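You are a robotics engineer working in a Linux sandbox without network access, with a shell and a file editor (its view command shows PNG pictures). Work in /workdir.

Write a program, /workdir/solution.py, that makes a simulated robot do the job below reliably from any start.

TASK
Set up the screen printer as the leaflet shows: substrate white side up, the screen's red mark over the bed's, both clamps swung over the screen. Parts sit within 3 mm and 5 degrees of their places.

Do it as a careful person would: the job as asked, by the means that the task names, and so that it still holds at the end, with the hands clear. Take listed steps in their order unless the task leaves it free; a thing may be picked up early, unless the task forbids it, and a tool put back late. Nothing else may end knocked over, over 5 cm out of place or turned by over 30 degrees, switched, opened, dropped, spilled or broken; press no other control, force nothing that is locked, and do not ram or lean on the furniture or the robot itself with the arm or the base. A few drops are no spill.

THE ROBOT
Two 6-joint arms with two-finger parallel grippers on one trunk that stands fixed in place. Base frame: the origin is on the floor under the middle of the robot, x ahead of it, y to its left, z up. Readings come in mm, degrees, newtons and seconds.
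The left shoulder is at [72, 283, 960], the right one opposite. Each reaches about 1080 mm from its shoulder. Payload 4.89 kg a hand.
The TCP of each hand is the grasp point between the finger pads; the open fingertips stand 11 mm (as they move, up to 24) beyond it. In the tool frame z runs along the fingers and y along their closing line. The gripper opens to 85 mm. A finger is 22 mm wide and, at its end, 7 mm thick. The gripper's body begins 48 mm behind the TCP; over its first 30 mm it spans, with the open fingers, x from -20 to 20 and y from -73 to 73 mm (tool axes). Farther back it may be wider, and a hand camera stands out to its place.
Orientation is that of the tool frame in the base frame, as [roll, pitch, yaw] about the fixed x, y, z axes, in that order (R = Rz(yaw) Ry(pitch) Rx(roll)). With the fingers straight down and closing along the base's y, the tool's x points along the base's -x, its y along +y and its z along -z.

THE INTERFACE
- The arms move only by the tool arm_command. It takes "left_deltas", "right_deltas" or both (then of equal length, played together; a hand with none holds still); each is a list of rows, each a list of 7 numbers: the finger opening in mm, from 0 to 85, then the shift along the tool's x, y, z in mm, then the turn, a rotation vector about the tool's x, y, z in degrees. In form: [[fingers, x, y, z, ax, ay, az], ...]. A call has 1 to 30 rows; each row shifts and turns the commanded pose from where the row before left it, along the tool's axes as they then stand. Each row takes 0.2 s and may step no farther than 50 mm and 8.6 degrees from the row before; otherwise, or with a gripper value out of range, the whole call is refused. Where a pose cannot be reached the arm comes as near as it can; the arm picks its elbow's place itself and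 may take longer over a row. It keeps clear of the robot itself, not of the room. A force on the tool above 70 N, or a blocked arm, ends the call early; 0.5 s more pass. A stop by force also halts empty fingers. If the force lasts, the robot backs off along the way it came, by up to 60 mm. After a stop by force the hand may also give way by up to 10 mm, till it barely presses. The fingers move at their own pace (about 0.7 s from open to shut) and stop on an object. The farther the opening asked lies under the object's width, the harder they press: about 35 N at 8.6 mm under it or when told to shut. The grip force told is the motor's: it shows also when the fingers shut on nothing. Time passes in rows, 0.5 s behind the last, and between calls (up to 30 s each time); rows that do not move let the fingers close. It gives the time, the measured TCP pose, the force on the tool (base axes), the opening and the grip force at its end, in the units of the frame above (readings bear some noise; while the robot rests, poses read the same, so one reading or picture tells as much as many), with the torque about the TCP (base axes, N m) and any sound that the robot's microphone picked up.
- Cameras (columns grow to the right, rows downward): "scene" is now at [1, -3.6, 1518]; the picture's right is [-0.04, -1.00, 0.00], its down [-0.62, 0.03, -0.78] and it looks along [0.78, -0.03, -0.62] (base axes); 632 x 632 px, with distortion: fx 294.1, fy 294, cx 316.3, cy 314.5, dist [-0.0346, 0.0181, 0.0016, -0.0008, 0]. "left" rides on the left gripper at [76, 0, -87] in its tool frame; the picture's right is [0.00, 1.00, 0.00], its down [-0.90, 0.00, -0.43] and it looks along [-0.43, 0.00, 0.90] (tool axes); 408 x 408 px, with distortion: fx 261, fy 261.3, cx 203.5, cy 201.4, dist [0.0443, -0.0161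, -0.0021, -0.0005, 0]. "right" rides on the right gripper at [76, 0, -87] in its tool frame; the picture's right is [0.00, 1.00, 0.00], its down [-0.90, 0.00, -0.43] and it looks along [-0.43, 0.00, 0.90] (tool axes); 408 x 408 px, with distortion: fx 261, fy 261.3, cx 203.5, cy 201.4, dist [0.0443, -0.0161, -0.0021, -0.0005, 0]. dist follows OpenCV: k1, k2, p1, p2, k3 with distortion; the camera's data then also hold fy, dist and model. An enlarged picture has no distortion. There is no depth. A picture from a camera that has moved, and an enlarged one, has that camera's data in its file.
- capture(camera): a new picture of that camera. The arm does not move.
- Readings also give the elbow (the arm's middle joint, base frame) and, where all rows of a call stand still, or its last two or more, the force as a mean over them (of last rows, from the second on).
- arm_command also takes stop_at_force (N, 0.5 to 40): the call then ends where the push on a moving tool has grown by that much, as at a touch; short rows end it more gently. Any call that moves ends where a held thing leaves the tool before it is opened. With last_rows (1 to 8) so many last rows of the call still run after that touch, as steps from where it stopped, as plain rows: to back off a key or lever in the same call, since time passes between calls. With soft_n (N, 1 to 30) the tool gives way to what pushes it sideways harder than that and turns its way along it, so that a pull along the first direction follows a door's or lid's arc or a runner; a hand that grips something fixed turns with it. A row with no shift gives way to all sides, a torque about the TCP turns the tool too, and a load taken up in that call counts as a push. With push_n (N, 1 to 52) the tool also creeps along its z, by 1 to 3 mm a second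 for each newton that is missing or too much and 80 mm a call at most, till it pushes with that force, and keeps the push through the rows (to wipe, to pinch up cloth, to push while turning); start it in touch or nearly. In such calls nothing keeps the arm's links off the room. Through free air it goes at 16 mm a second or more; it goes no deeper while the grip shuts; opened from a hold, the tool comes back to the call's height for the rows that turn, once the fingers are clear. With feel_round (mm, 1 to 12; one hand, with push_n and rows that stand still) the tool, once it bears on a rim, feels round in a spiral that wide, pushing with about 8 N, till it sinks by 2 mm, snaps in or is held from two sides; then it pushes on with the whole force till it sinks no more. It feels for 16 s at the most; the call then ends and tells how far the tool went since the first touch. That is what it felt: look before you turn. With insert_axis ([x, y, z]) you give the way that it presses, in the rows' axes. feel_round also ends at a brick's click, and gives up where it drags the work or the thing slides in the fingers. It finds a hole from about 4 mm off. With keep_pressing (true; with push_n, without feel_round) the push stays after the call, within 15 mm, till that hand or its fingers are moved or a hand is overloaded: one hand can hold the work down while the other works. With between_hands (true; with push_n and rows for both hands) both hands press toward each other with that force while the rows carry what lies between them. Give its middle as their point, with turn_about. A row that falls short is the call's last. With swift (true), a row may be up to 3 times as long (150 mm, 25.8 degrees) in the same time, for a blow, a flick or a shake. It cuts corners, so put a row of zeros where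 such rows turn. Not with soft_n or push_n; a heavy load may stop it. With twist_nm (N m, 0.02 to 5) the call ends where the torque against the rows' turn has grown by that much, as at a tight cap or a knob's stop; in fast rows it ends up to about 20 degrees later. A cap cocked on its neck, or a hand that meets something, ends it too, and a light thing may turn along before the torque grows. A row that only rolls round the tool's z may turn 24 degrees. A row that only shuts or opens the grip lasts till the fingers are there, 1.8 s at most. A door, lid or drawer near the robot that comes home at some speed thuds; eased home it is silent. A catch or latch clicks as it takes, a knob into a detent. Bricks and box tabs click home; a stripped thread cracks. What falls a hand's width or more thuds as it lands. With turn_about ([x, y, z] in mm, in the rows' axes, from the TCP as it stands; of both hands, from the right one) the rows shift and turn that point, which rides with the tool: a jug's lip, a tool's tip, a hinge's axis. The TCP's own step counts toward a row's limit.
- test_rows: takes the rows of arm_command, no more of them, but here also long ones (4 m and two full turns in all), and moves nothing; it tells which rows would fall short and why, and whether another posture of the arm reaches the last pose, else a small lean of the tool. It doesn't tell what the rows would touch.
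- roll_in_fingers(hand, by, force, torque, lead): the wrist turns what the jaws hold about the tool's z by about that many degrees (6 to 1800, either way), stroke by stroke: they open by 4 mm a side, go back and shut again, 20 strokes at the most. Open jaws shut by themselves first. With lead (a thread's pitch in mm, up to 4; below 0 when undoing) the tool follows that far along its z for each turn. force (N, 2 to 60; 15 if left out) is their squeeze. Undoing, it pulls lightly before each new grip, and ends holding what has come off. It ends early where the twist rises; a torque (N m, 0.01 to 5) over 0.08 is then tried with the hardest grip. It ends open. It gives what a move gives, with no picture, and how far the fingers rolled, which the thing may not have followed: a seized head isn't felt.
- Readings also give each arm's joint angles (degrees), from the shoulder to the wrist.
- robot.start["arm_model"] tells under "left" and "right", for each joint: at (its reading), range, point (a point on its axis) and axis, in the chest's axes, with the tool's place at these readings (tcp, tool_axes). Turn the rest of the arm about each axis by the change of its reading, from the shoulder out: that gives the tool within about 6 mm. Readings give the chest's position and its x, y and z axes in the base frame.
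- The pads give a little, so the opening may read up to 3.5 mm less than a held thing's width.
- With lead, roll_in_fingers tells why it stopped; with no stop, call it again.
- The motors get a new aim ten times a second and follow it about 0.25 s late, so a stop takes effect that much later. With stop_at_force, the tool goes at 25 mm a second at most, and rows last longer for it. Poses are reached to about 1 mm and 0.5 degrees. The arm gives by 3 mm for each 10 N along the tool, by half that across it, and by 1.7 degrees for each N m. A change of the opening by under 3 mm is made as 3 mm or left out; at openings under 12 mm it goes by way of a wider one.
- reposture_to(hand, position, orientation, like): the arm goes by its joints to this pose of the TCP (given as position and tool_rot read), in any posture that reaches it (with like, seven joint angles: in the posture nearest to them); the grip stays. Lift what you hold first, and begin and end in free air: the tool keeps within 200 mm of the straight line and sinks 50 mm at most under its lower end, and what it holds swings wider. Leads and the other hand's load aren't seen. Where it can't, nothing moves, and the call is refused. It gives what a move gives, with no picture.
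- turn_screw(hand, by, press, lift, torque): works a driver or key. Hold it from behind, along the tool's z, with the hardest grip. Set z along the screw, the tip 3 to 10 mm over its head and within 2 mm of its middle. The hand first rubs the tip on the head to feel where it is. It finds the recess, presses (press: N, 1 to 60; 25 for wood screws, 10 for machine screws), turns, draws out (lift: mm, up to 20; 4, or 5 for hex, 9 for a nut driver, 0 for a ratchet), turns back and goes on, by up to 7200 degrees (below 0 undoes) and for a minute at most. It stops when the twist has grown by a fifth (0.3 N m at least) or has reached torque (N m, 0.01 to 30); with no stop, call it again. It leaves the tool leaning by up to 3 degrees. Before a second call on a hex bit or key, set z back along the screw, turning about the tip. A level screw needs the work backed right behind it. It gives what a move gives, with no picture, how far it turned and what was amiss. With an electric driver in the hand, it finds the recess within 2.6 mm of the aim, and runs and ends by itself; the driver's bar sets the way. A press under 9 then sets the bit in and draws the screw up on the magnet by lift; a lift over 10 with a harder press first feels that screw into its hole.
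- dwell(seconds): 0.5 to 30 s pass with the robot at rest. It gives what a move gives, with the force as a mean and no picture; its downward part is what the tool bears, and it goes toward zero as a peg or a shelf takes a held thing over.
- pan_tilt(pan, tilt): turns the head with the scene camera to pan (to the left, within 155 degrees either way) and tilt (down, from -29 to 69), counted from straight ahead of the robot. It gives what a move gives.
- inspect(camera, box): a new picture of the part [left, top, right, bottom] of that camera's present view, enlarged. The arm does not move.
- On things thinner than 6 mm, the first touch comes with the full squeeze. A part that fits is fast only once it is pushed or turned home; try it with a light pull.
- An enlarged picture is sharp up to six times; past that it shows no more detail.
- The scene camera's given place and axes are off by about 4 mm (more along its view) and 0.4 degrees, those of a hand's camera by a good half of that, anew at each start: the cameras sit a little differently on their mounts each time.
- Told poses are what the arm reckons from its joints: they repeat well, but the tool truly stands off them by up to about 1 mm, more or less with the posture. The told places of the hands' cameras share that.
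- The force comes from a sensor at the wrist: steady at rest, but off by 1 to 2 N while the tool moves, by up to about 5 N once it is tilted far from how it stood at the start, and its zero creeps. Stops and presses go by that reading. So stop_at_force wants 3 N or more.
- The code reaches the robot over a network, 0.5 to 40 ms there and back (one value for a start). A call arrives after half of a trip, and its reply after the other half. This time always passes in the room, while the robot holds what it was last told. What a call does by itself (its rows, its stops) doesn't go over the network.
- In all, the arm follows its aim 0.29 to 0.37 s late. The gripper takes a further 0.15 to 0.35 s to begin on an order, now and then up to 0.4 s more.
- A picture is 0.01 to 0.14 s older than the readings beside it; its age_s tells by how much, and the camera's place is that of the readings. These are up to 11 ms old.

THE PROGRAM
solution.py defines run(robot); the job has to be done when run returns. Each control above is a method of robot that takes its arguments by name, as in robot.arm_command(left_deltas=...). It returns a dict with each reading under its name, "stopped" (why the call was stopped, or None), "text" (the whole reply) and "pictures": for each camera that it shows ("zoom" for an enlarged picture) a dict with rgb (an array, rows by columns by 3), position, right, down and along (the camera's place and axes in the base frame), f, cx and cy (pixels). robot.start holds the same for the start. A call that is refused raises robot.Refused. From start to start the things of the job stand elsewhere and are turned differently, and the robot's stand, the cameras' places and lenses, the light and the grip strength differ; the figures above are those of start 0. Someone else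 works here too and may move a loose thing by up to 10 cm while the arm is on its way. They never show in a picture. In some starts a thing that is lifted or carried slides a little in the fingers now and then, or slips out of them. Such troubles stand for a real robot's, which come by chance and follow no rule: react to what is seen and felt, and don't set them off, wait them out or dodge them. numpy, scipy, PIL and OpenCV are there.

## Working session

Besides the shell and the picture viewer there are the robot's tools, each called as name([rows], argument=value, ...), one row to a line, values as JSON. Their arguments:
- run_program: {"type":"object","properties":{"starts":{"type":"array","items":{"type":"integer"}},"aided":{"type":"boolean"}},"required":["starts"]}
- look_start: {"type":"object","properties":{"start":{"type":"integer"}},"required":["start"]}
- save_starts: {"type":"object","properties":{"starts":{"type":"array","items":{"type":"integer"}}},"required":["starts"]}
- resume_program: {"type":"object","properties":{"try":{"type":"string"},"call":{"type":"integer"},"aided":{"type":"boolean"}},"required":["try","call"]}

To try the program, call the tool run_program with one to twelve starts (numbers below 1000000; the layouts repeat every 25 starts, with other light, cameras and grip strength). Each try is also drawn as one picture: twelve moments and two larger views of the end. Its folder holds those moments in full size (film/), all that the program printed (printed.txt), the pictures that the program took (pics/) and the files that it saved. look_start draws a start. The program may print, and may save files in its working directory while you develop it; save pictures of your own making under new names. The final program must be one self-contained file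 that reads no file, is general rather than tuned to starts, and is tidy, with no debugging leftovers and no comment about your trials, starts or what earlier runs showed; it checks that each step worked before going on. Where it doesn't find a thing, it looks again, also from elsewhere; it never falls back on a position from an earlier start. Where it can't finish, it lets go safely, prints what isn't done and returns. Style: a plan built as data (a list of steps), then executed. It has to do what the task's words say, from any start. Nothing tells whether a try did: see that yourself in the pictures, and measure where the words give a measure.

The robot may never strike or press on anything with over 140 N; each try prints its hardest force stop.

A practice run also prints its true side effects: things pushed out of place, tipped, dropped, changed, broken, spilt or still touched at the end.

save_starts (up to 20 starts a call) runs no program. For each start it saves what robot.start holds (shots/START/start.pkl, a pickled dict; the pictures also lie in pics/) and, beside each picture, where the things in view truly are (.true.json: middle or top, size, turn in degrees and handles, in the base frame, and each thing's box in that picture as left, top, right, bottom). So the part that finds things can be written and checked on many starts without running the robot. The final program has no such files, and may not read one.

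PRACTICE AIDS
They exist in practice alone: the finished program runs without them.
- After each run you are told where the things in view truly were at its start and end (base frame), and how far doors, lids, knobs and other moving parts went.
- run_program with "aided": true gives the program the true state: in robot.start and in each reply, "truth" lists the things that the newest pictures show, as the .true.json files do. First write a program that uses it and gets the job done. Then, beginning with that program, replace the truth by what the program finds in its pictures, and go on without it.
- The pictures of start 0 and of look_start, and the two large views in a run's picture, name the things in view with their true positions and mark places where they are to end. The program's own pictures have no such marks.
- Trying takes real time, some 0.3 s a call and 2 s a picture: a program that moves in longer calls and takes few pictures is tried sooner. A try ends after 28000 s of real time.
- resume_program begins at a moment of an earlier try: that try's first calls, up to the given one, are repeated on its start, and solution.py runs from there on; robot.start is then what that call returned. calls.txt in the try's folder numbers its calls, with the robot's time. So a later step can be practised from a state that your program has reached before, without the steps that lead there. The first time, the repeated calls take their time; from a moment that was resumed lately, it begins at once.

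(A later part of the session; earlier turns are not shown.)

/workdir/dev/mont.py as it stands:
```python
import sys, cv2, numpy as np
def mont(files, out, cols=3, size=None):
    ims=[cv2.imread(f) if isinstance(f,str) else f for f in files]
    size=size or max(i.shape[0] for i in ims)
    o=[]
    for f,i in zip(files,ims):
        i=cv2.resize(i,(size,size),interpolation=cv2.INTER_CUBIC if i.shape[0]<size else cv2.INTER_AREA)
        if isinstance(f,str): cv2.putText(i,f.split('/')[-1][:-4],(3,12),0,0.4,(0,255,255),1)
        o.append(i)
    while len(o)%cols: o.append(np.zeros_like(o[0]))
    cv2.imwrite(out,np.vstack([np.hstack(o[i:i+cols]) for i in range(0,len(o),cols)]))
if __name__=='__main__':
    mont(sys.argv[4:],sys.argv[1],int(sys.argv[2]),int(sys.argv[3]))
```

View /workdir/dev/m.png

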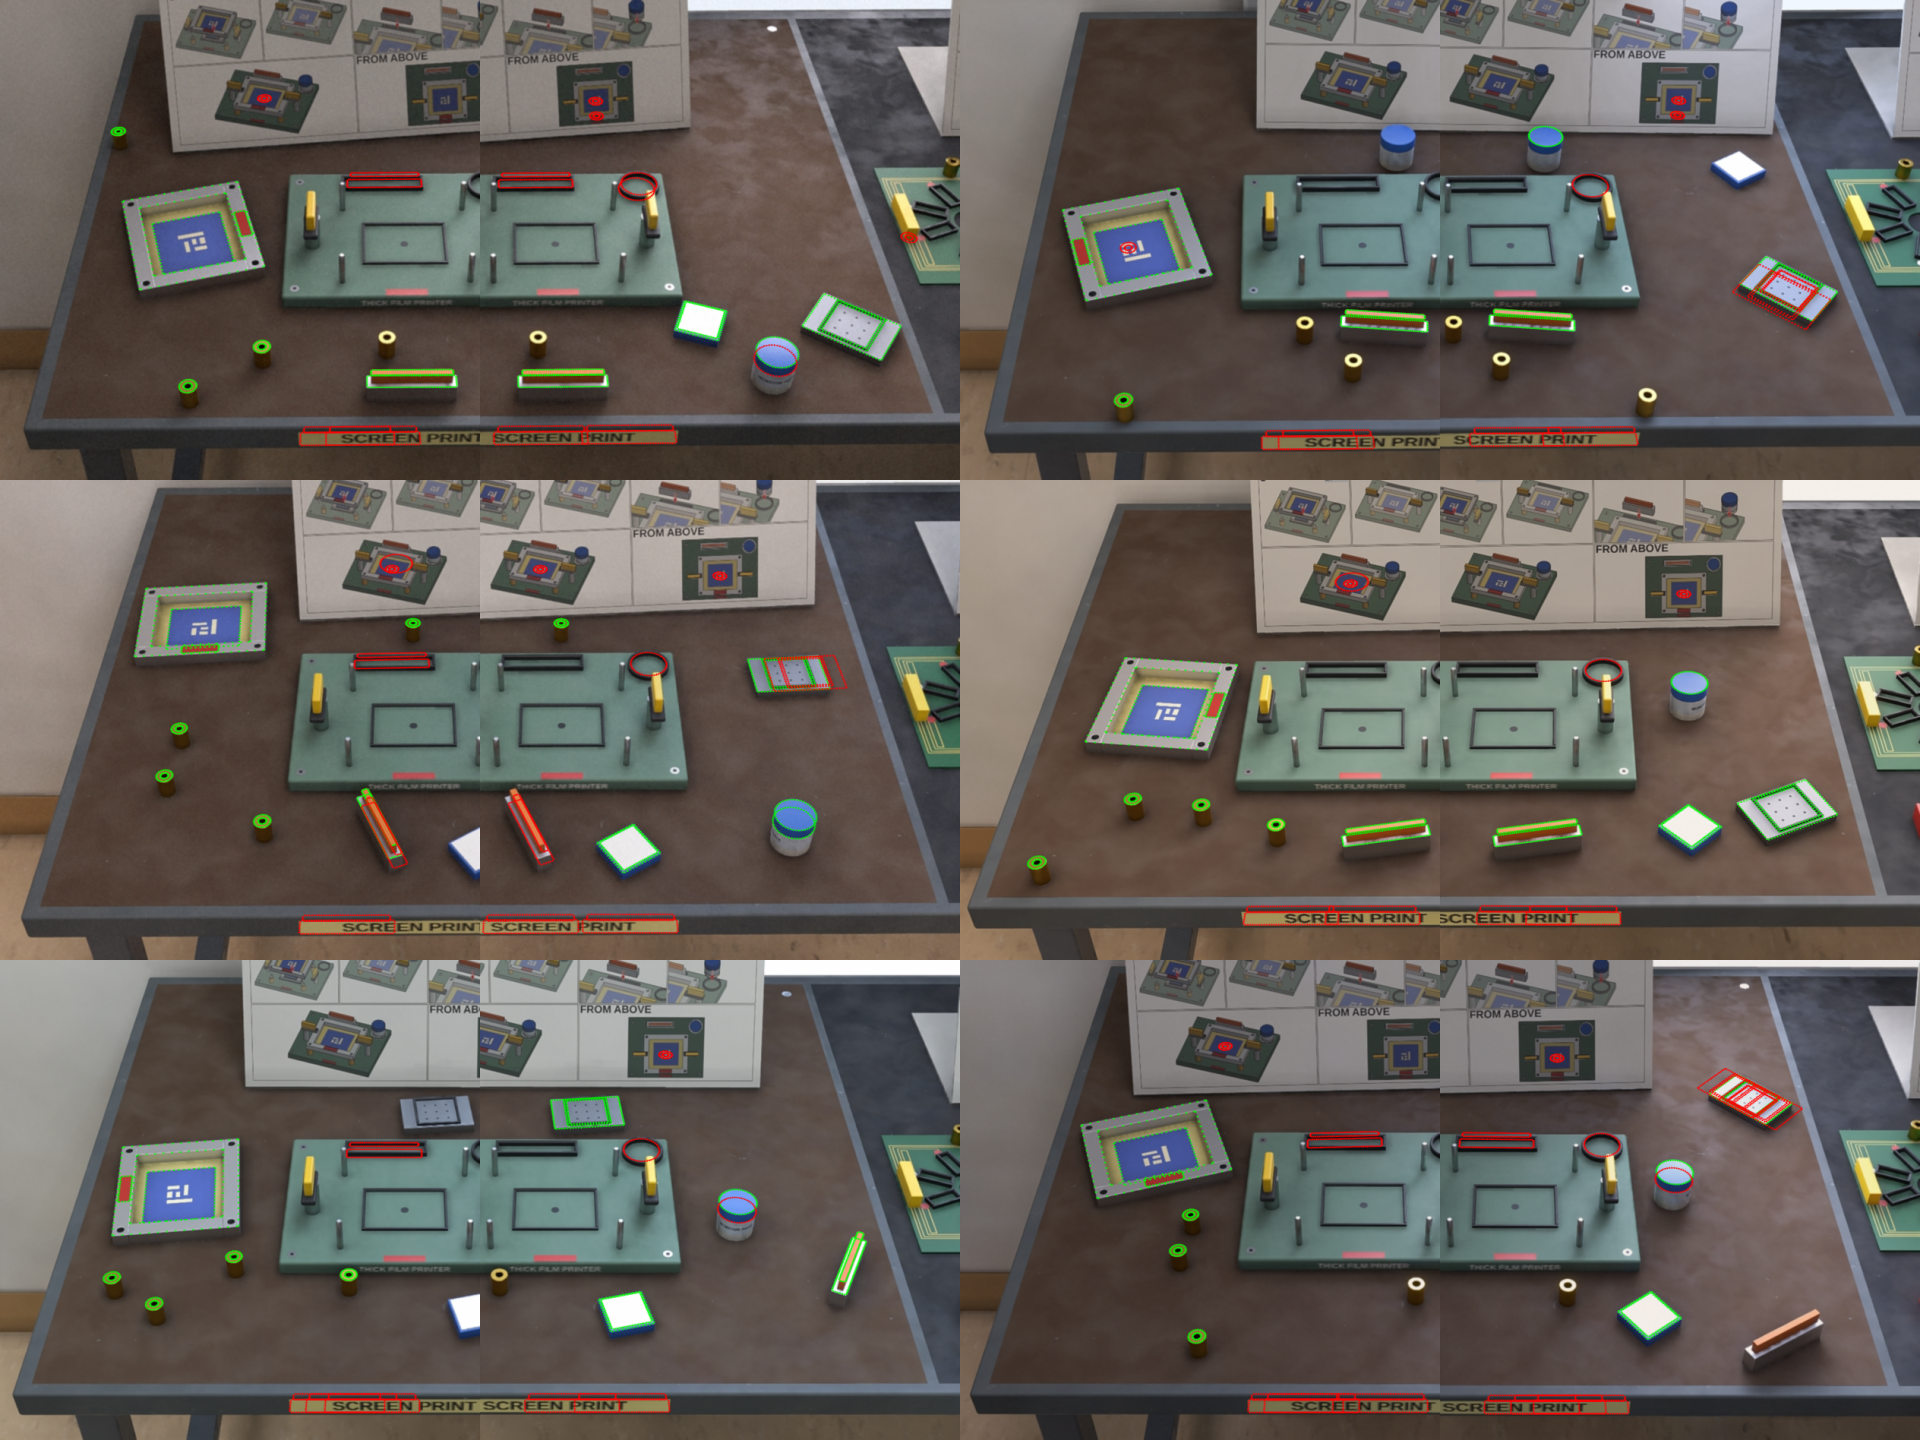

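```bash
cd /workdir && ls -R dev | head -50 && cat dev/build.sh && cat dev/src/10_geometry.py dev/src/20_models.py
```

```text
dev:
ba.py
build.sh
c6.npy
cs.pkl
e1.py
e2.py
e3.py
m.png
m2.png
m3.png
meas.py
meas2.py
meas3.py
mont.py
mounts.py
ov.py
ov0.png
ov1.png
sol.py
src
tv.py
xlib.py

dev/src:
10_geometry.py
20_models.py
30_vision.py
#!/bin/bash
# build.sh [harness]: dev/sol.py is the clean program; solution.py is that, plus a harness if one is named
cd /workdir; cat dev/src/*.py > dev/sol.py; cp dev/sol.py solution.py
if [ -n "$1" ]; then printf '\n\n' >> solution.py; cat "$@" >> solution.py; fi
"""Sets up the screen printer as its leaflet shows.

The job is a list of steps (PLAN). Things are found by matching their edges in
the pictures; a part is measured once more in the fingers, lowered by feel, and
looked at in its place before the next step begins. Units: mm, degrees, newtons.
"""
from dataclasses import dataclass, field

import cv2
import numpy as np
from scipy.spatial.transform import Rotation


# ---------------------------------------------------------------- geometry

def frame(position=(0, 0, 0), yaw=0.0, lean=0.0):
    """A 4x4 pose: turned about z, then its x axis raised by `lean`."""
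    c, s = np.cos(np.radians(yaw)), np.sin(np.radians(yaw))
    a, b = np.cos(np.radians(lean)), np.sin(np.radians(lean))
    return np.array([[c * a, -s, -c * b, position[0]],
                     [s * a, c, -s * b, position[1]],
                     [b, 0, a, position[2]],
                     [0, 0, 0, 1.0]])


def nudge(change):
    """The pose made of a shift change[:3] and a rotation vector change[3:]."""
    pose = frame(change[:3])
    pose[:3, :3] = cv2.Rodrigues(np.radians(np.array(change[3:6], float)))[0]
    return pose


def change_of(pose):
    """The inverse of `nudge`."""
    return np.r_[pose[:3, 3], Rotation.from_matrix(pose[:3, :3]).as_rotvec(degrees=True)]


def inverse(pose):
    return np.linalg.inv(pose)


def apply(pose, points):
    return np.asarray(points, float) @ pose[:3, :3].T + pose[:3, 3]


def raised(pose, height):
    return frame((0, 0, height)) @ pose


def heading(pose):
    return np.degrees(np.arctan2(-pose[0, 1], pose[1, 1]))


def slant(pose):
    return np.degrees(np.arccos(np.clip(pose[2, 2], -1, 1)))


def apart(a, b):
    """Horizontal distance between two poses."""
    return np.linalg.norm(a[:2, 3] - b[:2, 3])


def wrap(angle, period=360.0):
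    return (angle + period / 2) % period - period / 2


def unit(vectors):
    return vectors / (np.linalg.norm(vectors, axis=-1, keepdims=True) + 1e-9)


def block(length, width, bottom, top, at=(0, 0), corner=0.0):
    """An upright solid: centre, half sizes and corner radius."""
    return [*at, (bottom + top) / 2, length / 2, width / 2, (top - bottom) / 2, corner]


def post(radius, bottom, top, at=(0, 0)):
    return block(2 * radius, 2 * radius, bottom, top, at, radius)


def distance(points, bodies):
    """Signed distance of points to the nearest of the bodies, each (pose, solids)."""
    points = np.asarray(points, float)
    nearest = np.full(points.shape[:-1], 1e3)
    for pose, solids in bodies:
        x, y, z = np.moveaxis((points - pose[:3, 3]) @ pose[:3, :3], -1, 0)
        for cx, cy, cz, hx, hy, hz, corner in solids:
            dx, dy = abs(x - cx) - hx + corner, abs(y - cy) - hy + corner
            side = np.hypot(dx.clip(0), dy.clip(0)) + np.maximum(dx, dy).clip(max=0) - corner
            top = abs(z - cz) - hz
            gap = np.hypot(side.clip(0), top.clip(0)) + np.maximum(side, top).clip(max=0)
            nearest = np.minimum(nearest, gap)
    return nearest


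def skin(solids):
    """Points spread over the surfaces of solids."""
    points = []
    for solid in solids:
        centre, half, corner = np.array(solid[:3]), np.array(solid[3:6]), solid[6]
        spacing = np.clip(half.max() / 2.5, 5.5, 16)
        axes = [np.linspace(-h, h, int(np.ceil(2 * h / spacing)) + 1) for h in half]
        grid = np.stack(np.meshgrid(*axes), -1).reshape(-1, 3)
        grid = grid[np.isclose(abs(grid), half).any(1)]
        if corner:
            grid[:, :2] /= (np.linalg.norm(grid[:, :2], axis=1, keepdims=True) / corner).clip(1)
        points.append(grid + centre)
    return np.vstack(points)


# ------------------------------------------------------ what the things are

# How the inside of an edge differs from its outside, as weights on log R, G, B.
ANY, LIGHT, DARK = (0, 0, 0), (.5, .5, .5), (-.5, -.5, -.5)
RED, GREEN, BLUE, WARM = (1, -1, 0), (-1, 1, 0), (-1, 0, 1), (1, 0, -1)


@dataclass
class Edge:
    """A level outline: points, outward normals, and the tone inside it."""
    points: np.ndarray
    normals: np.ndarray
    tone: tuple


def outline(flat, normals, z, tone, places):
    points = np.vstack([np.c_[flat + place, np.full(len(flat), z)] for place in places])
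    normals = np.tile(np.c_[normals, np.zeros(len(flat))], (len(places), 1))
    return Edge(points, normals, tone)


def rectangle(length, width, z, tone, places=((0, 0),), spacing=3.0):
    flat, normals = [], []
    for normal, reach, side in (((1, 0), length, width), ((0, 1), width, length)):
        span = max(side / 2 - 1.5, 0)
        for along in np.linspace(-span, span, max(int(side / spacing), 3)):
            for outward in (np.array(normal), -np.array(normal)):
                flat.append(outward * reach / 2 + along * np.array(normal[::-1]))
                normals.append(outward)
    return outline(np.array(flat), np.array(normals), z, tone, places)


def circle(radius, z, tone, places=((0, 0),), count=24):
    angles = np.linspace(0, 2 * np.pi, count, endpoint=False)
    normals = np.c_[np.cos(angles), np.sin(angles)]
    return outline(normals * radius, normals, z, tone, places)


@dataclass(frozen=True)
class Hold:
    """A way to pinch a thing: fingers at `at`, closing across the `yaws`."""
    width: float
    low: float                  # height of the fingertips
    top: float                  # the pads bear up to this height
    yaws: tuple
    at: tuple = (0, 0)
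    cost: float = 0.0


@dataclass(eq=False)
class Model:
    """A thing's shape, from the middle of its underside."""
    name: str
    solids: list
    edges: list
    symmetry: float = 360.0     # 0: round
    holds: list = field(default_factory=list)
    marks: list = None          # the sharpest edges, if they differ from `edges`

    def __post_init__(self):
        self.marks = self.marks or self.edges
        self.skin = skin(self.solids)
        self.radius = np.linalg.norm(self.skin[:, :2], axis=1).max()
        self.height = self.skin[:, 2].max()


AROUND, ALONG, ACROSS = tuple(range(0, 360, 15)), (0, 180), (90, 270)
PINS = ((54, 62), (54, -62), (-54, 62), (-54, -62))
PIVOTS = {'left': (0, 92), 'right': (0, -92)}
SLOT, RING = (94, 20), (88, -92)
BED_THICKNESS = 16.0            # the bed's frame lies in its top, at the nest's middle

BED = Model(
    'printer bed',
    [block(188, 236, -BED_THICKNESS, 0, (19, 0))] + [post(3, 0, 35, pin) for pin in PINS]
    + [post(8, 0, 37, pivot) for pivot in PIVOTS.values()],
    [rectangle(187, 236, 0, GREEN, [(19.5, 0)], 8), rectangle(8, 40, 0, RED, [(-69, 0)]),
     rectangle(57.5, 81.5, 2, ANY, spacing=6), rectangle(17.5, 83.5, 4, ANY, [SLOT], 6),
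     circle(20, 4, ANY, [RING])],
    marks=[circle(2, 35, LIGHT, PINS, 16), circle(3.9, 0, ANY, count=16),
           rectangle(8.4, 40, 0, RED, [(-69, 0)], 2),
           circle(4.4, 0, ANY, [(-63, 108), (-63, -108)], 12)])
CLAMP = Model(
    'swing clamp',
    [block(46, 14, 37, 43, (-11, 0)), block(40, 8, 43, 61, (-8, 0))],
    [rectangle(39, 7.5, 60.3, ANY, [(-8, 0)], 2)],
    holds=[Hold(8, 47, 61, ALONG, (-8, 0))])
NEST = Model(
    'vacuum nest',
    [block(78, 54, 0, 10)] + [block(48, 2.5, 10, 13, (0, y)) for y in (-22.75, 22.75)]
    + [block(2.5, 48, 10, 13, (x, 0)) for x in (-22.75, 22.75)],
    [rectangle(77, 53, 10, ANY), rectangle(43, 43, 11.5, LIGHT), rectangle(48, 48, 11.5, DARK)],
    180, [Hold(54, 3.5, 10, ALONG), Hold(78, 3.5, 10, ACROSS, cost=6)],
    [rectangle(77, 53, 10, ANY),
     circle(1.15, 10, DARK, [(x, y) for x in (-12, 0, 12) for y in (-12, 0, 12)], 8)])
SUBSTRATE = Model(
    'substrate',
    [block(42, 42, 0, 10)],
    [rectangle(38, 38, 10.5, LIGHT, spacing=2), rectangle(41.5, 41.5, 9.5, BLUE)],
    90, [Hold(42, 3.5, 10, ALONG + ACROSS)],
    [rectangle(38, 38, 10.5, LIGHT, spacing=1.5)])
SPACER = Model(
    'spacer',
    [post(8, 0, 22)],
    [circle(7.6, 22, WARM), circle(3.7, 22, DARK, count=16)],
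    0, [Hold(16, 6, 22, AROUND)],
    [circle(7.55, 22, LIGHT, count=36), circle(3.75, 22, DARK)])
SCREEN = Model(
    'screen',
    [block(16, 140, 0, 14, (x, 0)) for x in (-54, 54)]
    + [block(92, 16, 0, 14, (0, y)) for y in (-62, 62)] + [block(92, 108, 0, 1)],
    [rectangle(123.4, 139.2, 14, ANY, spacing=8), rectangle(92, 108, 14, ANY, spacing=8),
     rectangle(12, 40, 14, RED, [(-54, 0)]), rectangle(72, 80, 1.3, BLUE, spacing=5)],
    360, [Hold(16, 4, 14, ACROSS, (x, 0)) for x in (-54, 54)]
    + [Hold(16, 4, 14, ALONG, (0, y), 3) for y in (-62, 62)],
    [rectangle(123.4, 139.2, 14, ANY, spacing=6), rectangle(92, 108, 14, ANY, spacing=6),
     rectangle(12, 40, 14, RED, [(-54, 0)]), rectangle(72, 80, 1.3, BLUE),
     circle(3.75, 14, DARK, PINS, 16)])
SQUEEGEE = Model(
    'squeegee',
    [block(80, 14, 0, 20), block(72, 6, 20, 32)],
    [rectangle(72, 6, 32, ANY, spacing=2), rectangle(79, 13.5, 20, ANY, spacing=2)],
    180, [Hold(14, 7.5, 20, ALONG), Hold(80, 7.5, 20, ACROSS, cost=10)])
POT = Model(
    'paste pot',
    [post(18, 0, 27), post(19, 27, 37)],
    [circle(18.5, 36.7, ANY, count=48)],
    0, [Hold(38, 20, 37, AROUND)])
```

```bash
cd /workdir && cat dev/src/30_vision.py && cat dev/tv.py && cat dev/xlib.py && cat dev/e3.py
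```

```text
# ------------------------------------------------------------------ vision

class View:
    """An undistorted picture and the pose of its camera (x right, y down, z along)."""

    def __init__(self, picture, correction):
        axes = np.array([picture['right'], picture['down'], picture['along']]).T
        self.told = frame(picture['position'])
        self.told[:3, :3] = Rotation.from_matrix(axes).as_matrix()
        self.pose = self.told @ correction
        self.f, self.centre = picture['f'], np.array([picture['cx'], picture['cy']])
        self.rgb = cv2.GaussianBlur(picture['rgb'].astype(np.float32), (0, 0), 0.7)
        self.size = len(self.rgb)
        self.gripper = []

    def local(self, points):
        return (points - self.pose[:3, 3]) @ self.pose[:3, :3]

    def pixels(self, local):
        return local[..., :2] / local[..., 2:].clip(1) * self.f + self.centre

    def project(self, points):
        return self.pixels(self.local(points))

    def shows(self, pixels, margin=3):
        return ((pixels > margin) & (pixels < self.size - 1 - margin)).all(-1)

    def sample(self, pixels):
        return cv2.remap(self.rgb, pixels.astype(np.float32), None, cv2.INTER_LINEAR,
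                         borderMode=cv2.BORDER_REPLICATE)

    def in_sight(self, points, bodies):
        """Which points lie in the picture, hidden neither by bodies nor by the gripper."""
        steps = np.r_[1.5:12:1.5, 12:70:3, 70:220:5]
        rays = points[:, None] + unit(self.pose[:3, 3] - points)[:, None] * steps[:, None]
        ahead = self.local(rays)[..., 2] > 30
        hidden = (distance(rays, bodies) < -0.4) | (distance(rays, self.gripper) < 1.5)
        return self.shows(self.project(points)) & ~(hidden & ahead).any(1)


def edge_fields(view, grid, z, tone, cell):
    """Two maps of edge direction in the level plane at z, with contrast evened out."""
    pixels = view.project(np.dstack([grid, np.full(grid.shape[:2], z)]))
    logs = cv2.GaussianBlur(np.log(view.sample(pixels) + 12), (0, 0), 0.7)
    gx, gy = np.gradient(logs, axis=(0, 1))
    if tone == ANY:
        xx, yy, xy = (gx * gx).mean(2), (gy * gy).mean(2), (gx * gy).mean(2)
        fields = np.dstack([xx - yy, 2 * xy]) / (xx + yy + 0.035 ** 2)[..., None]
    else:
        fields = -np.dstack([gx @ tone, gy @ tone])
        fields /= np.sqrt((fields ** 2).sum(2, keepdims=True) + 0.05 ** 2)
    fields = (fields * view.shows(pixels)[..., None]).astype(np.float32)
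    return cv2.GaussianBlur(fields, (0, 0), 0.4 * cell)[::cell, ::cell]


def propose(view, model, centre, extent, count, yaws=None):
    """The likeliest upright poses of a model within `extent` (x, y) of `centre`."""
    cell = int(np.clip(round(model.radius / 25), 1, 4))
    rim = int(model.radius / cell) + 2
    xs, ys = (centre[i] + np.arange(-e, e + 1.0)
              for i, e in enumerate((np.ceil(np.array(extent) / cell) + rim) * cell))
    grid = np.stack(np.meshgrid(xs, ys, indexing='ij'), -1)
    fields = [edge_fields(view, grid, centre[2] + edge.points[0, 2], edge.tone, cell)
              for edge in model.edges]
    if yaws is None:
        yaws = np.arange(0, model.symmetry or 1, 4.0)
    scores = np.zeros((len(yaws),) + fields[0].shape[:2], np.float32)
    for score, yaw in zip(scores, yaws):
        turn = frame(yaw=yaw)
        for edge, maps in zip(model.edges, fields):
            i, j = (np.round(apply(turn, edge.points)[:, :2] / cell).astype(int) + rim).T
            nx, ny = apply(turn, edge.normals)[:, :2].T
            weights = (nx * nx - ny * ny, 2 * nx * ny) if edge.tone == ANY else (nx, ny)
            for k in range(2):
                kernel = np.zeros((2 * rim + 1, 2 * rim + 1), np.float32)
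                np.add.at(kernel, (i, j), weights[k])
                score += cv2.filter2D(maps[..., k], -1, kernel)
    scores = scores[:, rim:-rim, rim:-rim]
    best, turned = scores.max(0), scores.argmax(0)
    spots = grid[::cell, ::cell][rim:-rim, rim:-rim]
    poses = []
    for _ in range(count):
        peak = np.unravel_index(best.argmax(), best.shape)
        if best[peak] <= 0:
            break
        poses.append(frame((*spots[peak], centre[2]), yaws[turned[peak]]))
        best[np.linalg.norm(spots - spots[peak], axis=2) < max(8, model.radius / 4)] = 0
    return poses


class Matcher:
    """Finds the visible edges of a model in a view, near where a pose puts them."""

    def __init__(self, view, model, edges, pose, bodies=()):
        points = np.vstack([edge.points for edge in edges])
        normals = np.vstack([edge.normals for edge in edges])
        tones = np.vstack([np.tile(edge.tone, (len(edge.points), 1)) for edge in edges])
        seen = view.in_sight(apply(pose, points), [(pose, model.solids), *bodies])
        self.view, self.share = view, seen.mean()
        self.points, self.normals, self.tones = points[seen], normals[seen], tones[seen]

    def match(self, pose, reach):
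        """Looks for each edge point up to `reach` mm to either side."""
        view, world = self.view, apply(pose, self.points)
        pixels = view.project(world)
        ahead = apply(pose, self.points + 0.1 * np.cross([0, 0, 1], self.normals))
        along = unit(view.project(ahead) - pixels)
        across = along[:, ::-1] * [1, -1]
        outward = view.project(apply(pose, self.points + 0.1 * self.normals)) - pixels
        across *= np.where((outward * across).sum(1) < 0, -1, 1)[:, None]
        self.scale = view.f / view.local(world)[:, 2].clip(20)
        slopes = np.linspace(-1, 1, 33)
        offsets = slopes * (reach * self.scale[:, None] + 1)
        line = pixels[:, None] + offsets[..., None] * across[:, None]
        inner, outer = (sum(view.sample(line + (side * across + k * along)[:, None])
                            for k in (-1, 0, 1)) / 3 for side in (-0.9, 0.9))
        contrast = np.log(inner + 12) - np.log(outer + 12)
        fitting = (contrast * self.tones[:, None]).sum(2) >= 0.015 * self.tones.any(1)[:, None]
        strength = np.linalg.norm(inner - outer, axis=2)
        peak = np.zeros_like(fitting)
        peak[:, 1:-1] = (strength[:, 1:-1] >= strength[:, :-2]) & (strength[:, 1:-1] > strength[:, 2:])
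        merit = strength * (1 - 0.5 * slopes ** 2) * (peak & fitting)
        rows, best = np.arange(len(pixels)), merit.argmax(1)
        self.found = (merit[rows, best] > 6) & (np.linalg.norm(contrast[rows, best], axis=1) > 0.09)
        self.target, self.across = line[rows, best], across

    def misses(self, pose, camera=None):
        """How far (mm) the edges found lie from the model's."""
        camera = self.view.pose if camera is None else camera
        pixels = self.view.pixels(apply(inverse(camera) @ pose, self.points))
        return (((pixels - self.target) * self.across).sum(1) / self.scale)[self.found]

    def quality(self, pose):
        """The share of the visible edge points that the picture bears out."""
        allowed = (0.25 + 0.5 / self.scale)[self.found]
        return (abs(self.misses(pose)) < allowed).sum() / len(self.points)


def solve(misses, x, spread, noise):
    """Robust least squares; `spread` tells how far each unknown may lie from zero."""
    spread = np.asarray(spread, float)
    free = np.flatnonzero(spread)
    x = x.copy()
    for _ in range(3):
        now = misses(x)
        slope = np.array([(misses(x + 0.01 * np.eye(len(x))[i]) - now) / 0.01 for i in free])
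        weights = 1 / (1 + (now / noise) ** 2) / (3 * noise) ** 2
        normal = (slope * weights) @ slope.T + np.diag(spread[free] ** -2)
        x[free] -= np.linalg.solve(normal, (slope * weights) @ now + x[free] / spread[free] ** 2)
    return x


def fit(view, model, edges, pose, spread, reaches, bodies=(), axes=None):
    """Moves a pose, along its own or the given axes, onto the edges. Gives pose and quality."""
    matcher = Matcher(view, model, edges, pose, bodies)
    if matcher.share < 0.2:
        return pose, 0.0
    axes = pose if axes is None else axes
    rest, x = inverse(axes) @ pose, np.zeros(6)
    for reach in reaches:
        matcher.match(axes @ nudge(x) @ rest, reach)
        x = solve(lambda y: matcher.misses(axes @ nudge(y) @ rest), x, spread, reach / 4)
    pose = axes @ nudge(x) @ rest
    return pose, matcher.quality(pose) * min(1.0, matcher.share / 0.35)


def detect(view, model, centre, extent, count=4, bodies=(), yaws=None):
    """Upright poses of a model in a view with their qualities, the best first."""
    spread = (20, 20, 0, 0, 0, 20 if model.symmetry else 0)
    found = [fit(view, model, model.edges, pose, spread, (2.5, 1.5, 1.0), bodies)
             for pose in propose(view, model, centre, extent, count, yaws)]
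    return sorted(found, key=lambda sighting: -sighting[1])


import sys, glob, pickle, time; sys.path.insert(0,'dev')
from sol import *
from mont import mont
np.set_printoptions(precision=1,suppress=True,linewidth=200)
M={'vacuum nest':NEST,'blank substrate':SUBSTRATE,'spacer':SPACER,'printing screen':SCREEN,'squeegee':SQUEEGEE,'paste pot':POT}
def tp(t): return frame((*t['centre'][:2],740),t['yaw']+(90 if 'screen' in t['name'] else 0))
def draw(v,model,pose,col=(255,0,255),im=None,edges=None):
    if im is None: im=v.rgb[...,::-1].clip(0,255).astype('u1').copy()
    for e in edges or model.edges:
        for u in v.project(apply(pose,e.points)): cv2.circle(im,tuple(np.round(u.clip(-2000,2000)*8).astype(int)),4,col,-1,cv2.LINE_AA,3)
    return im
if __name__=='__main__':
  ims=[]
  for f in sorted(sum([glob.glob(a+'/log.pkl') for a in sys.argv[1:]],[])):
    log=pickle.load(open(f,'rb')); B=log[-1]['B']; seen=log[-1]['seen']
    v=View(log[0]['pic'],np.eye(4)); t0=time.time()
    r=detect(v,BED,(830,0,756),(200,250),3,yaws=np.arange(-20,21,4.))
    print(f,'bed',[(p[:3,3]-B,round(heading(p),1),round(q,2)) for p,q in r[:2]],round(time.time()-t0,1))
    off=r[0][0][:3,3]-B
    for l,dy in zip(log[1:3],(165,-165)):
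        v=View(l['pic'],np.eye(4)); im=None; s=''
        for n,m in M.items():
            t0=time.time(); r=detect(v,m,(B[0]+10,B[1]+dy,740),(260,190),10 if m is SPACER else 4); dt=time.time()-t0
            T=[t for t in seen if t['name']==n]
            tq=[]
            for t in T:
                if abs(t['centre'][1]-B[1]-dy)<165:
                    tq.append(max([round(q,2) for p,q in r if np.linalg.norm(p[:2,3]-off[:2]-t['centre'][:2])<7 and (not m.symmetry or abs(wrap(heading(p)-heading(tp(t)),m.symmetry))<6)],default=-1))
            fq=[(q,p) for p,q in r if all(np.linalg.norm(p[:2,3]-off[:2]-t['centre'][:2])>=7 for t in T)]
            s+=f" | {n.split()[-1][:4]} {' '.join(map(str,tq))} F{fq[0][0] if fq else 0:.2f} {dt:.1f}s"
            for p,q in r:
                if q>.5: im=draw(v,m,p,(0,255,0) if not any(p is pp for _,pp in fq) else (0,0,255),im)
        print('  ',s); ims.append(im if im is not None else v.rgb.astype('u1'))
  mont(ims[:12],'dev/m.png',4,480)
import numpy as np, cv2, pickle
from scipy.spatial.transform import Rotation as Rot
def rz(a): return Rot.from_euler('z', a, degrees=True).as_matrix()
def ry(a): return Rot.from_euler('y', a, degrees=True).as_matrix()
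DOWN = np.diag([-1., 1., -1.])
def tool(yaw=0, tilt=0): return rz(yaw) @ ry(-tilt) @ DOWN
class X:
    def __init__(s, robot):
        s.r = robot; s.last = robot.start; s.log = []
        s.op = {'left': 85., 'right': 85.}
    def pose(s, h):
        return np.array(s.last[h + '_position']), Rot.from_euler('xyz', s.last[h + '_tool_rot'], degrees=True).as_matrix()
    def rows(s, h, p, R, op=None, step=45, astep=8):
        p0, R0 = s.pose(h); p = np.array(p, float)
        if op is not None: s.op[h] = op
        rv = Rot.from_matrix(R0.T @ R).as_rotvec(degrees=True)
        n = int(max(1, np.ceil(np.linalg.norm(p - p0) / step), np.ceil(np.linalg.norm(rv) / astep)))
        out = []
        for i in range(n):
            Ri = R0 @ Rot.from_rotvec(rv * i / n, degrees=True).as_matrix()
            out.append([s.op[h]] + list(Ri.T @ (p - p0) / n) + list(rv / n))
        return [[float(v) for v in r] for r in out]
    def go(s, h, p, R, op=None, step=45, still=1, **kw):
        rows = s.rows(h, p, R, op, step) + [[float(s.op[h])] + [0.] * 6] * still
        while rows:
            s.last = s.r.arm_command(**{h + '_deltas': rows[:30]}, **kw); rows = rows[30:]
            if s.last['stopped']: break
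        p1, R1 = s.pose(h)
        if not getattr(s, 'loud', 0): return s.last
        print('go', h, np.round(p, 1), 'err', np.round(p1 - p, 1), np.round(Rot.from_matrix(R1 @ R.T).as_rotvec(degrees=True), 2), 'F', s.last[h + '_wrist_force'], 'op', s.last[h + '_opening'], s.last[h + '_gripper_force'], s.last['stopped'], list(s.last.get('pictures', {})), s.last[h + '_joint angles'], 't', s.last['clock'])
        return s.last
    def zoom(s, cam, box, tag=''):
        r = s.r.inspect(camera=cam, box=[int(b) for b in box])
        s.log.append(dict(tag=tag, cam=cam, pic=r['pictures']['zoom'], read={k: v for k, v in s.last.items() if k != 'pictures'}))
    def cap(s, cam, tag=''):
        r = s.r.capture(camera=cam)
        s.log.append(dict(tag=tag, cam=cam, pic=r['pictures'][cam], read={k: v for k, v in s.last.items() if k != 'pictures'}))
        return r['pictures'][cam]
    def zoom_at(s, cam, P, half, tag=''):
        p, R = s.pose(cam)
        q = R.T @ (np.array(P) - p) - [76, 0, -87]
        z = q @ [-0.4305, 0, 0.9026]; u = 203.5 + 261 * q[1] / z; v = 201.4 + 261 * (q @ [-0.9026, 0, -0.4305]) / z
        hw = min(203, max(34, 261 * half / z))
        u = np.clip(u, hw, 408 - hw); v = np.clip(v, hw, 408 - hw)
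        s.zoom(cam, [u - hw, v - hw, u + hw, v + hw], tag)
    def save(s): pickle.dump(s.log, open('log.pkl', 'wb'))
def run(robot):
    x = X(robot)
    truth = robot.start['truth']
    piv = [t for t in truth if 'clamp' in t['name']][0]
    B = np.array(piv['pivot'], float); B[1] += -92 if 'left' in piv['name'] else 92; B[2] = 756
    seen = {}
    def note(r):
        for t in r.get('truth', []):
            seen[(t['name'], tuple(t['centre']))] = t
    note(robot.start)
    x.go('right', [400, -520, 1080], tool(0)); x.go('left', [400, 520, 1080], tool(0))
    x.last = robot.pan_tilt(pan=0, tilt=42)
    r = robot.capture(camera='scene'); note(r); p = r['pictures']['scene']
    def sz(P, half, tag):
        q = np.array([p['right'], p['down'], p['along']]) @ (np.array(P) - p['position'])
        u, v = q[:2] / q[2] * p['f'] + [p['cx'], p['cy']]; h = half / q[2] * p['f']
        x.zoom('scene', [u - h, v - h, u + h, v + h], tag)
    sz([830, 0, 750], 420, 'wide')
    for dy in (165, -165): sz(B + [10, dy, 0], 240, 'tile')
    for t in [t for t in seen.values() if t['name'] in ('vacuum nest', 'blank substrate', 'spacer', 'printing screen', 'squeegee', 'paste pot')]:
        P = np.array(t['centre']); h = 'left' if P[1] > 0 else 'right'
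        base = np.array([60, 420 if h == 'left' else -420]); d = P[:2] - base; rr = np.linalg.norm(d)
        az = np.degrees(np.arctan2(d[1], d[0])); tilt = float(np.clip((rr - 870) / 3.5, 0, 40))
        yaw = az if tilt > 0 else [0, 70, -70, 130, -130][int(P[0] + P[1]) % 5]
        o = 'right' if h == 'left' else 'left'
        if abs(x.pose(o)[0][1]) < 400: x.go(o, [400, 520 if o == 'left' else -520, 1080], tool(0))
        if abs(Rot.from_matrix(x.pose(h)[1].T @ tool(yaw, tilt)).magnitude()) > 1.5 or rr > 870: x.go(h, [680, np.clip(P[1], -300, 300), 900], tool(0))
        x.go(h, [P[0], P[1], 865], tool(yaw, tilt))
        x.zoom_at(h, P, max(t['size']) * .6 + 25, t['name']); x.log[-1]['at'] = t
        if t['name'] != 'spacer' or int(P[0]) % 2: x.zoom(h, [0, 0, 408, 408], 'w_' + t['name']); x.log[-1]['at'] = t
    x.go(h, [680, np.clip(P[1], -300, 300), 900], tool(0))
    x.go(h, [400, 520 if h == 'left' else -520, 1080], tool(0))
    h = 'left' if B[1] >= 0 else 'right'
    x.go(h, [B[0] - 60, B[1], 950], tool(0, 20)); r = robot.inspect(camera=h, box=[0, 0, 408, 408]); note(r)
    x.log.append(dict(tag='seen', B=B, seen=list(seen.values())))
    print([t for t in seen.values() if 'leaf' in t['name']], B)
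    x.save()
```

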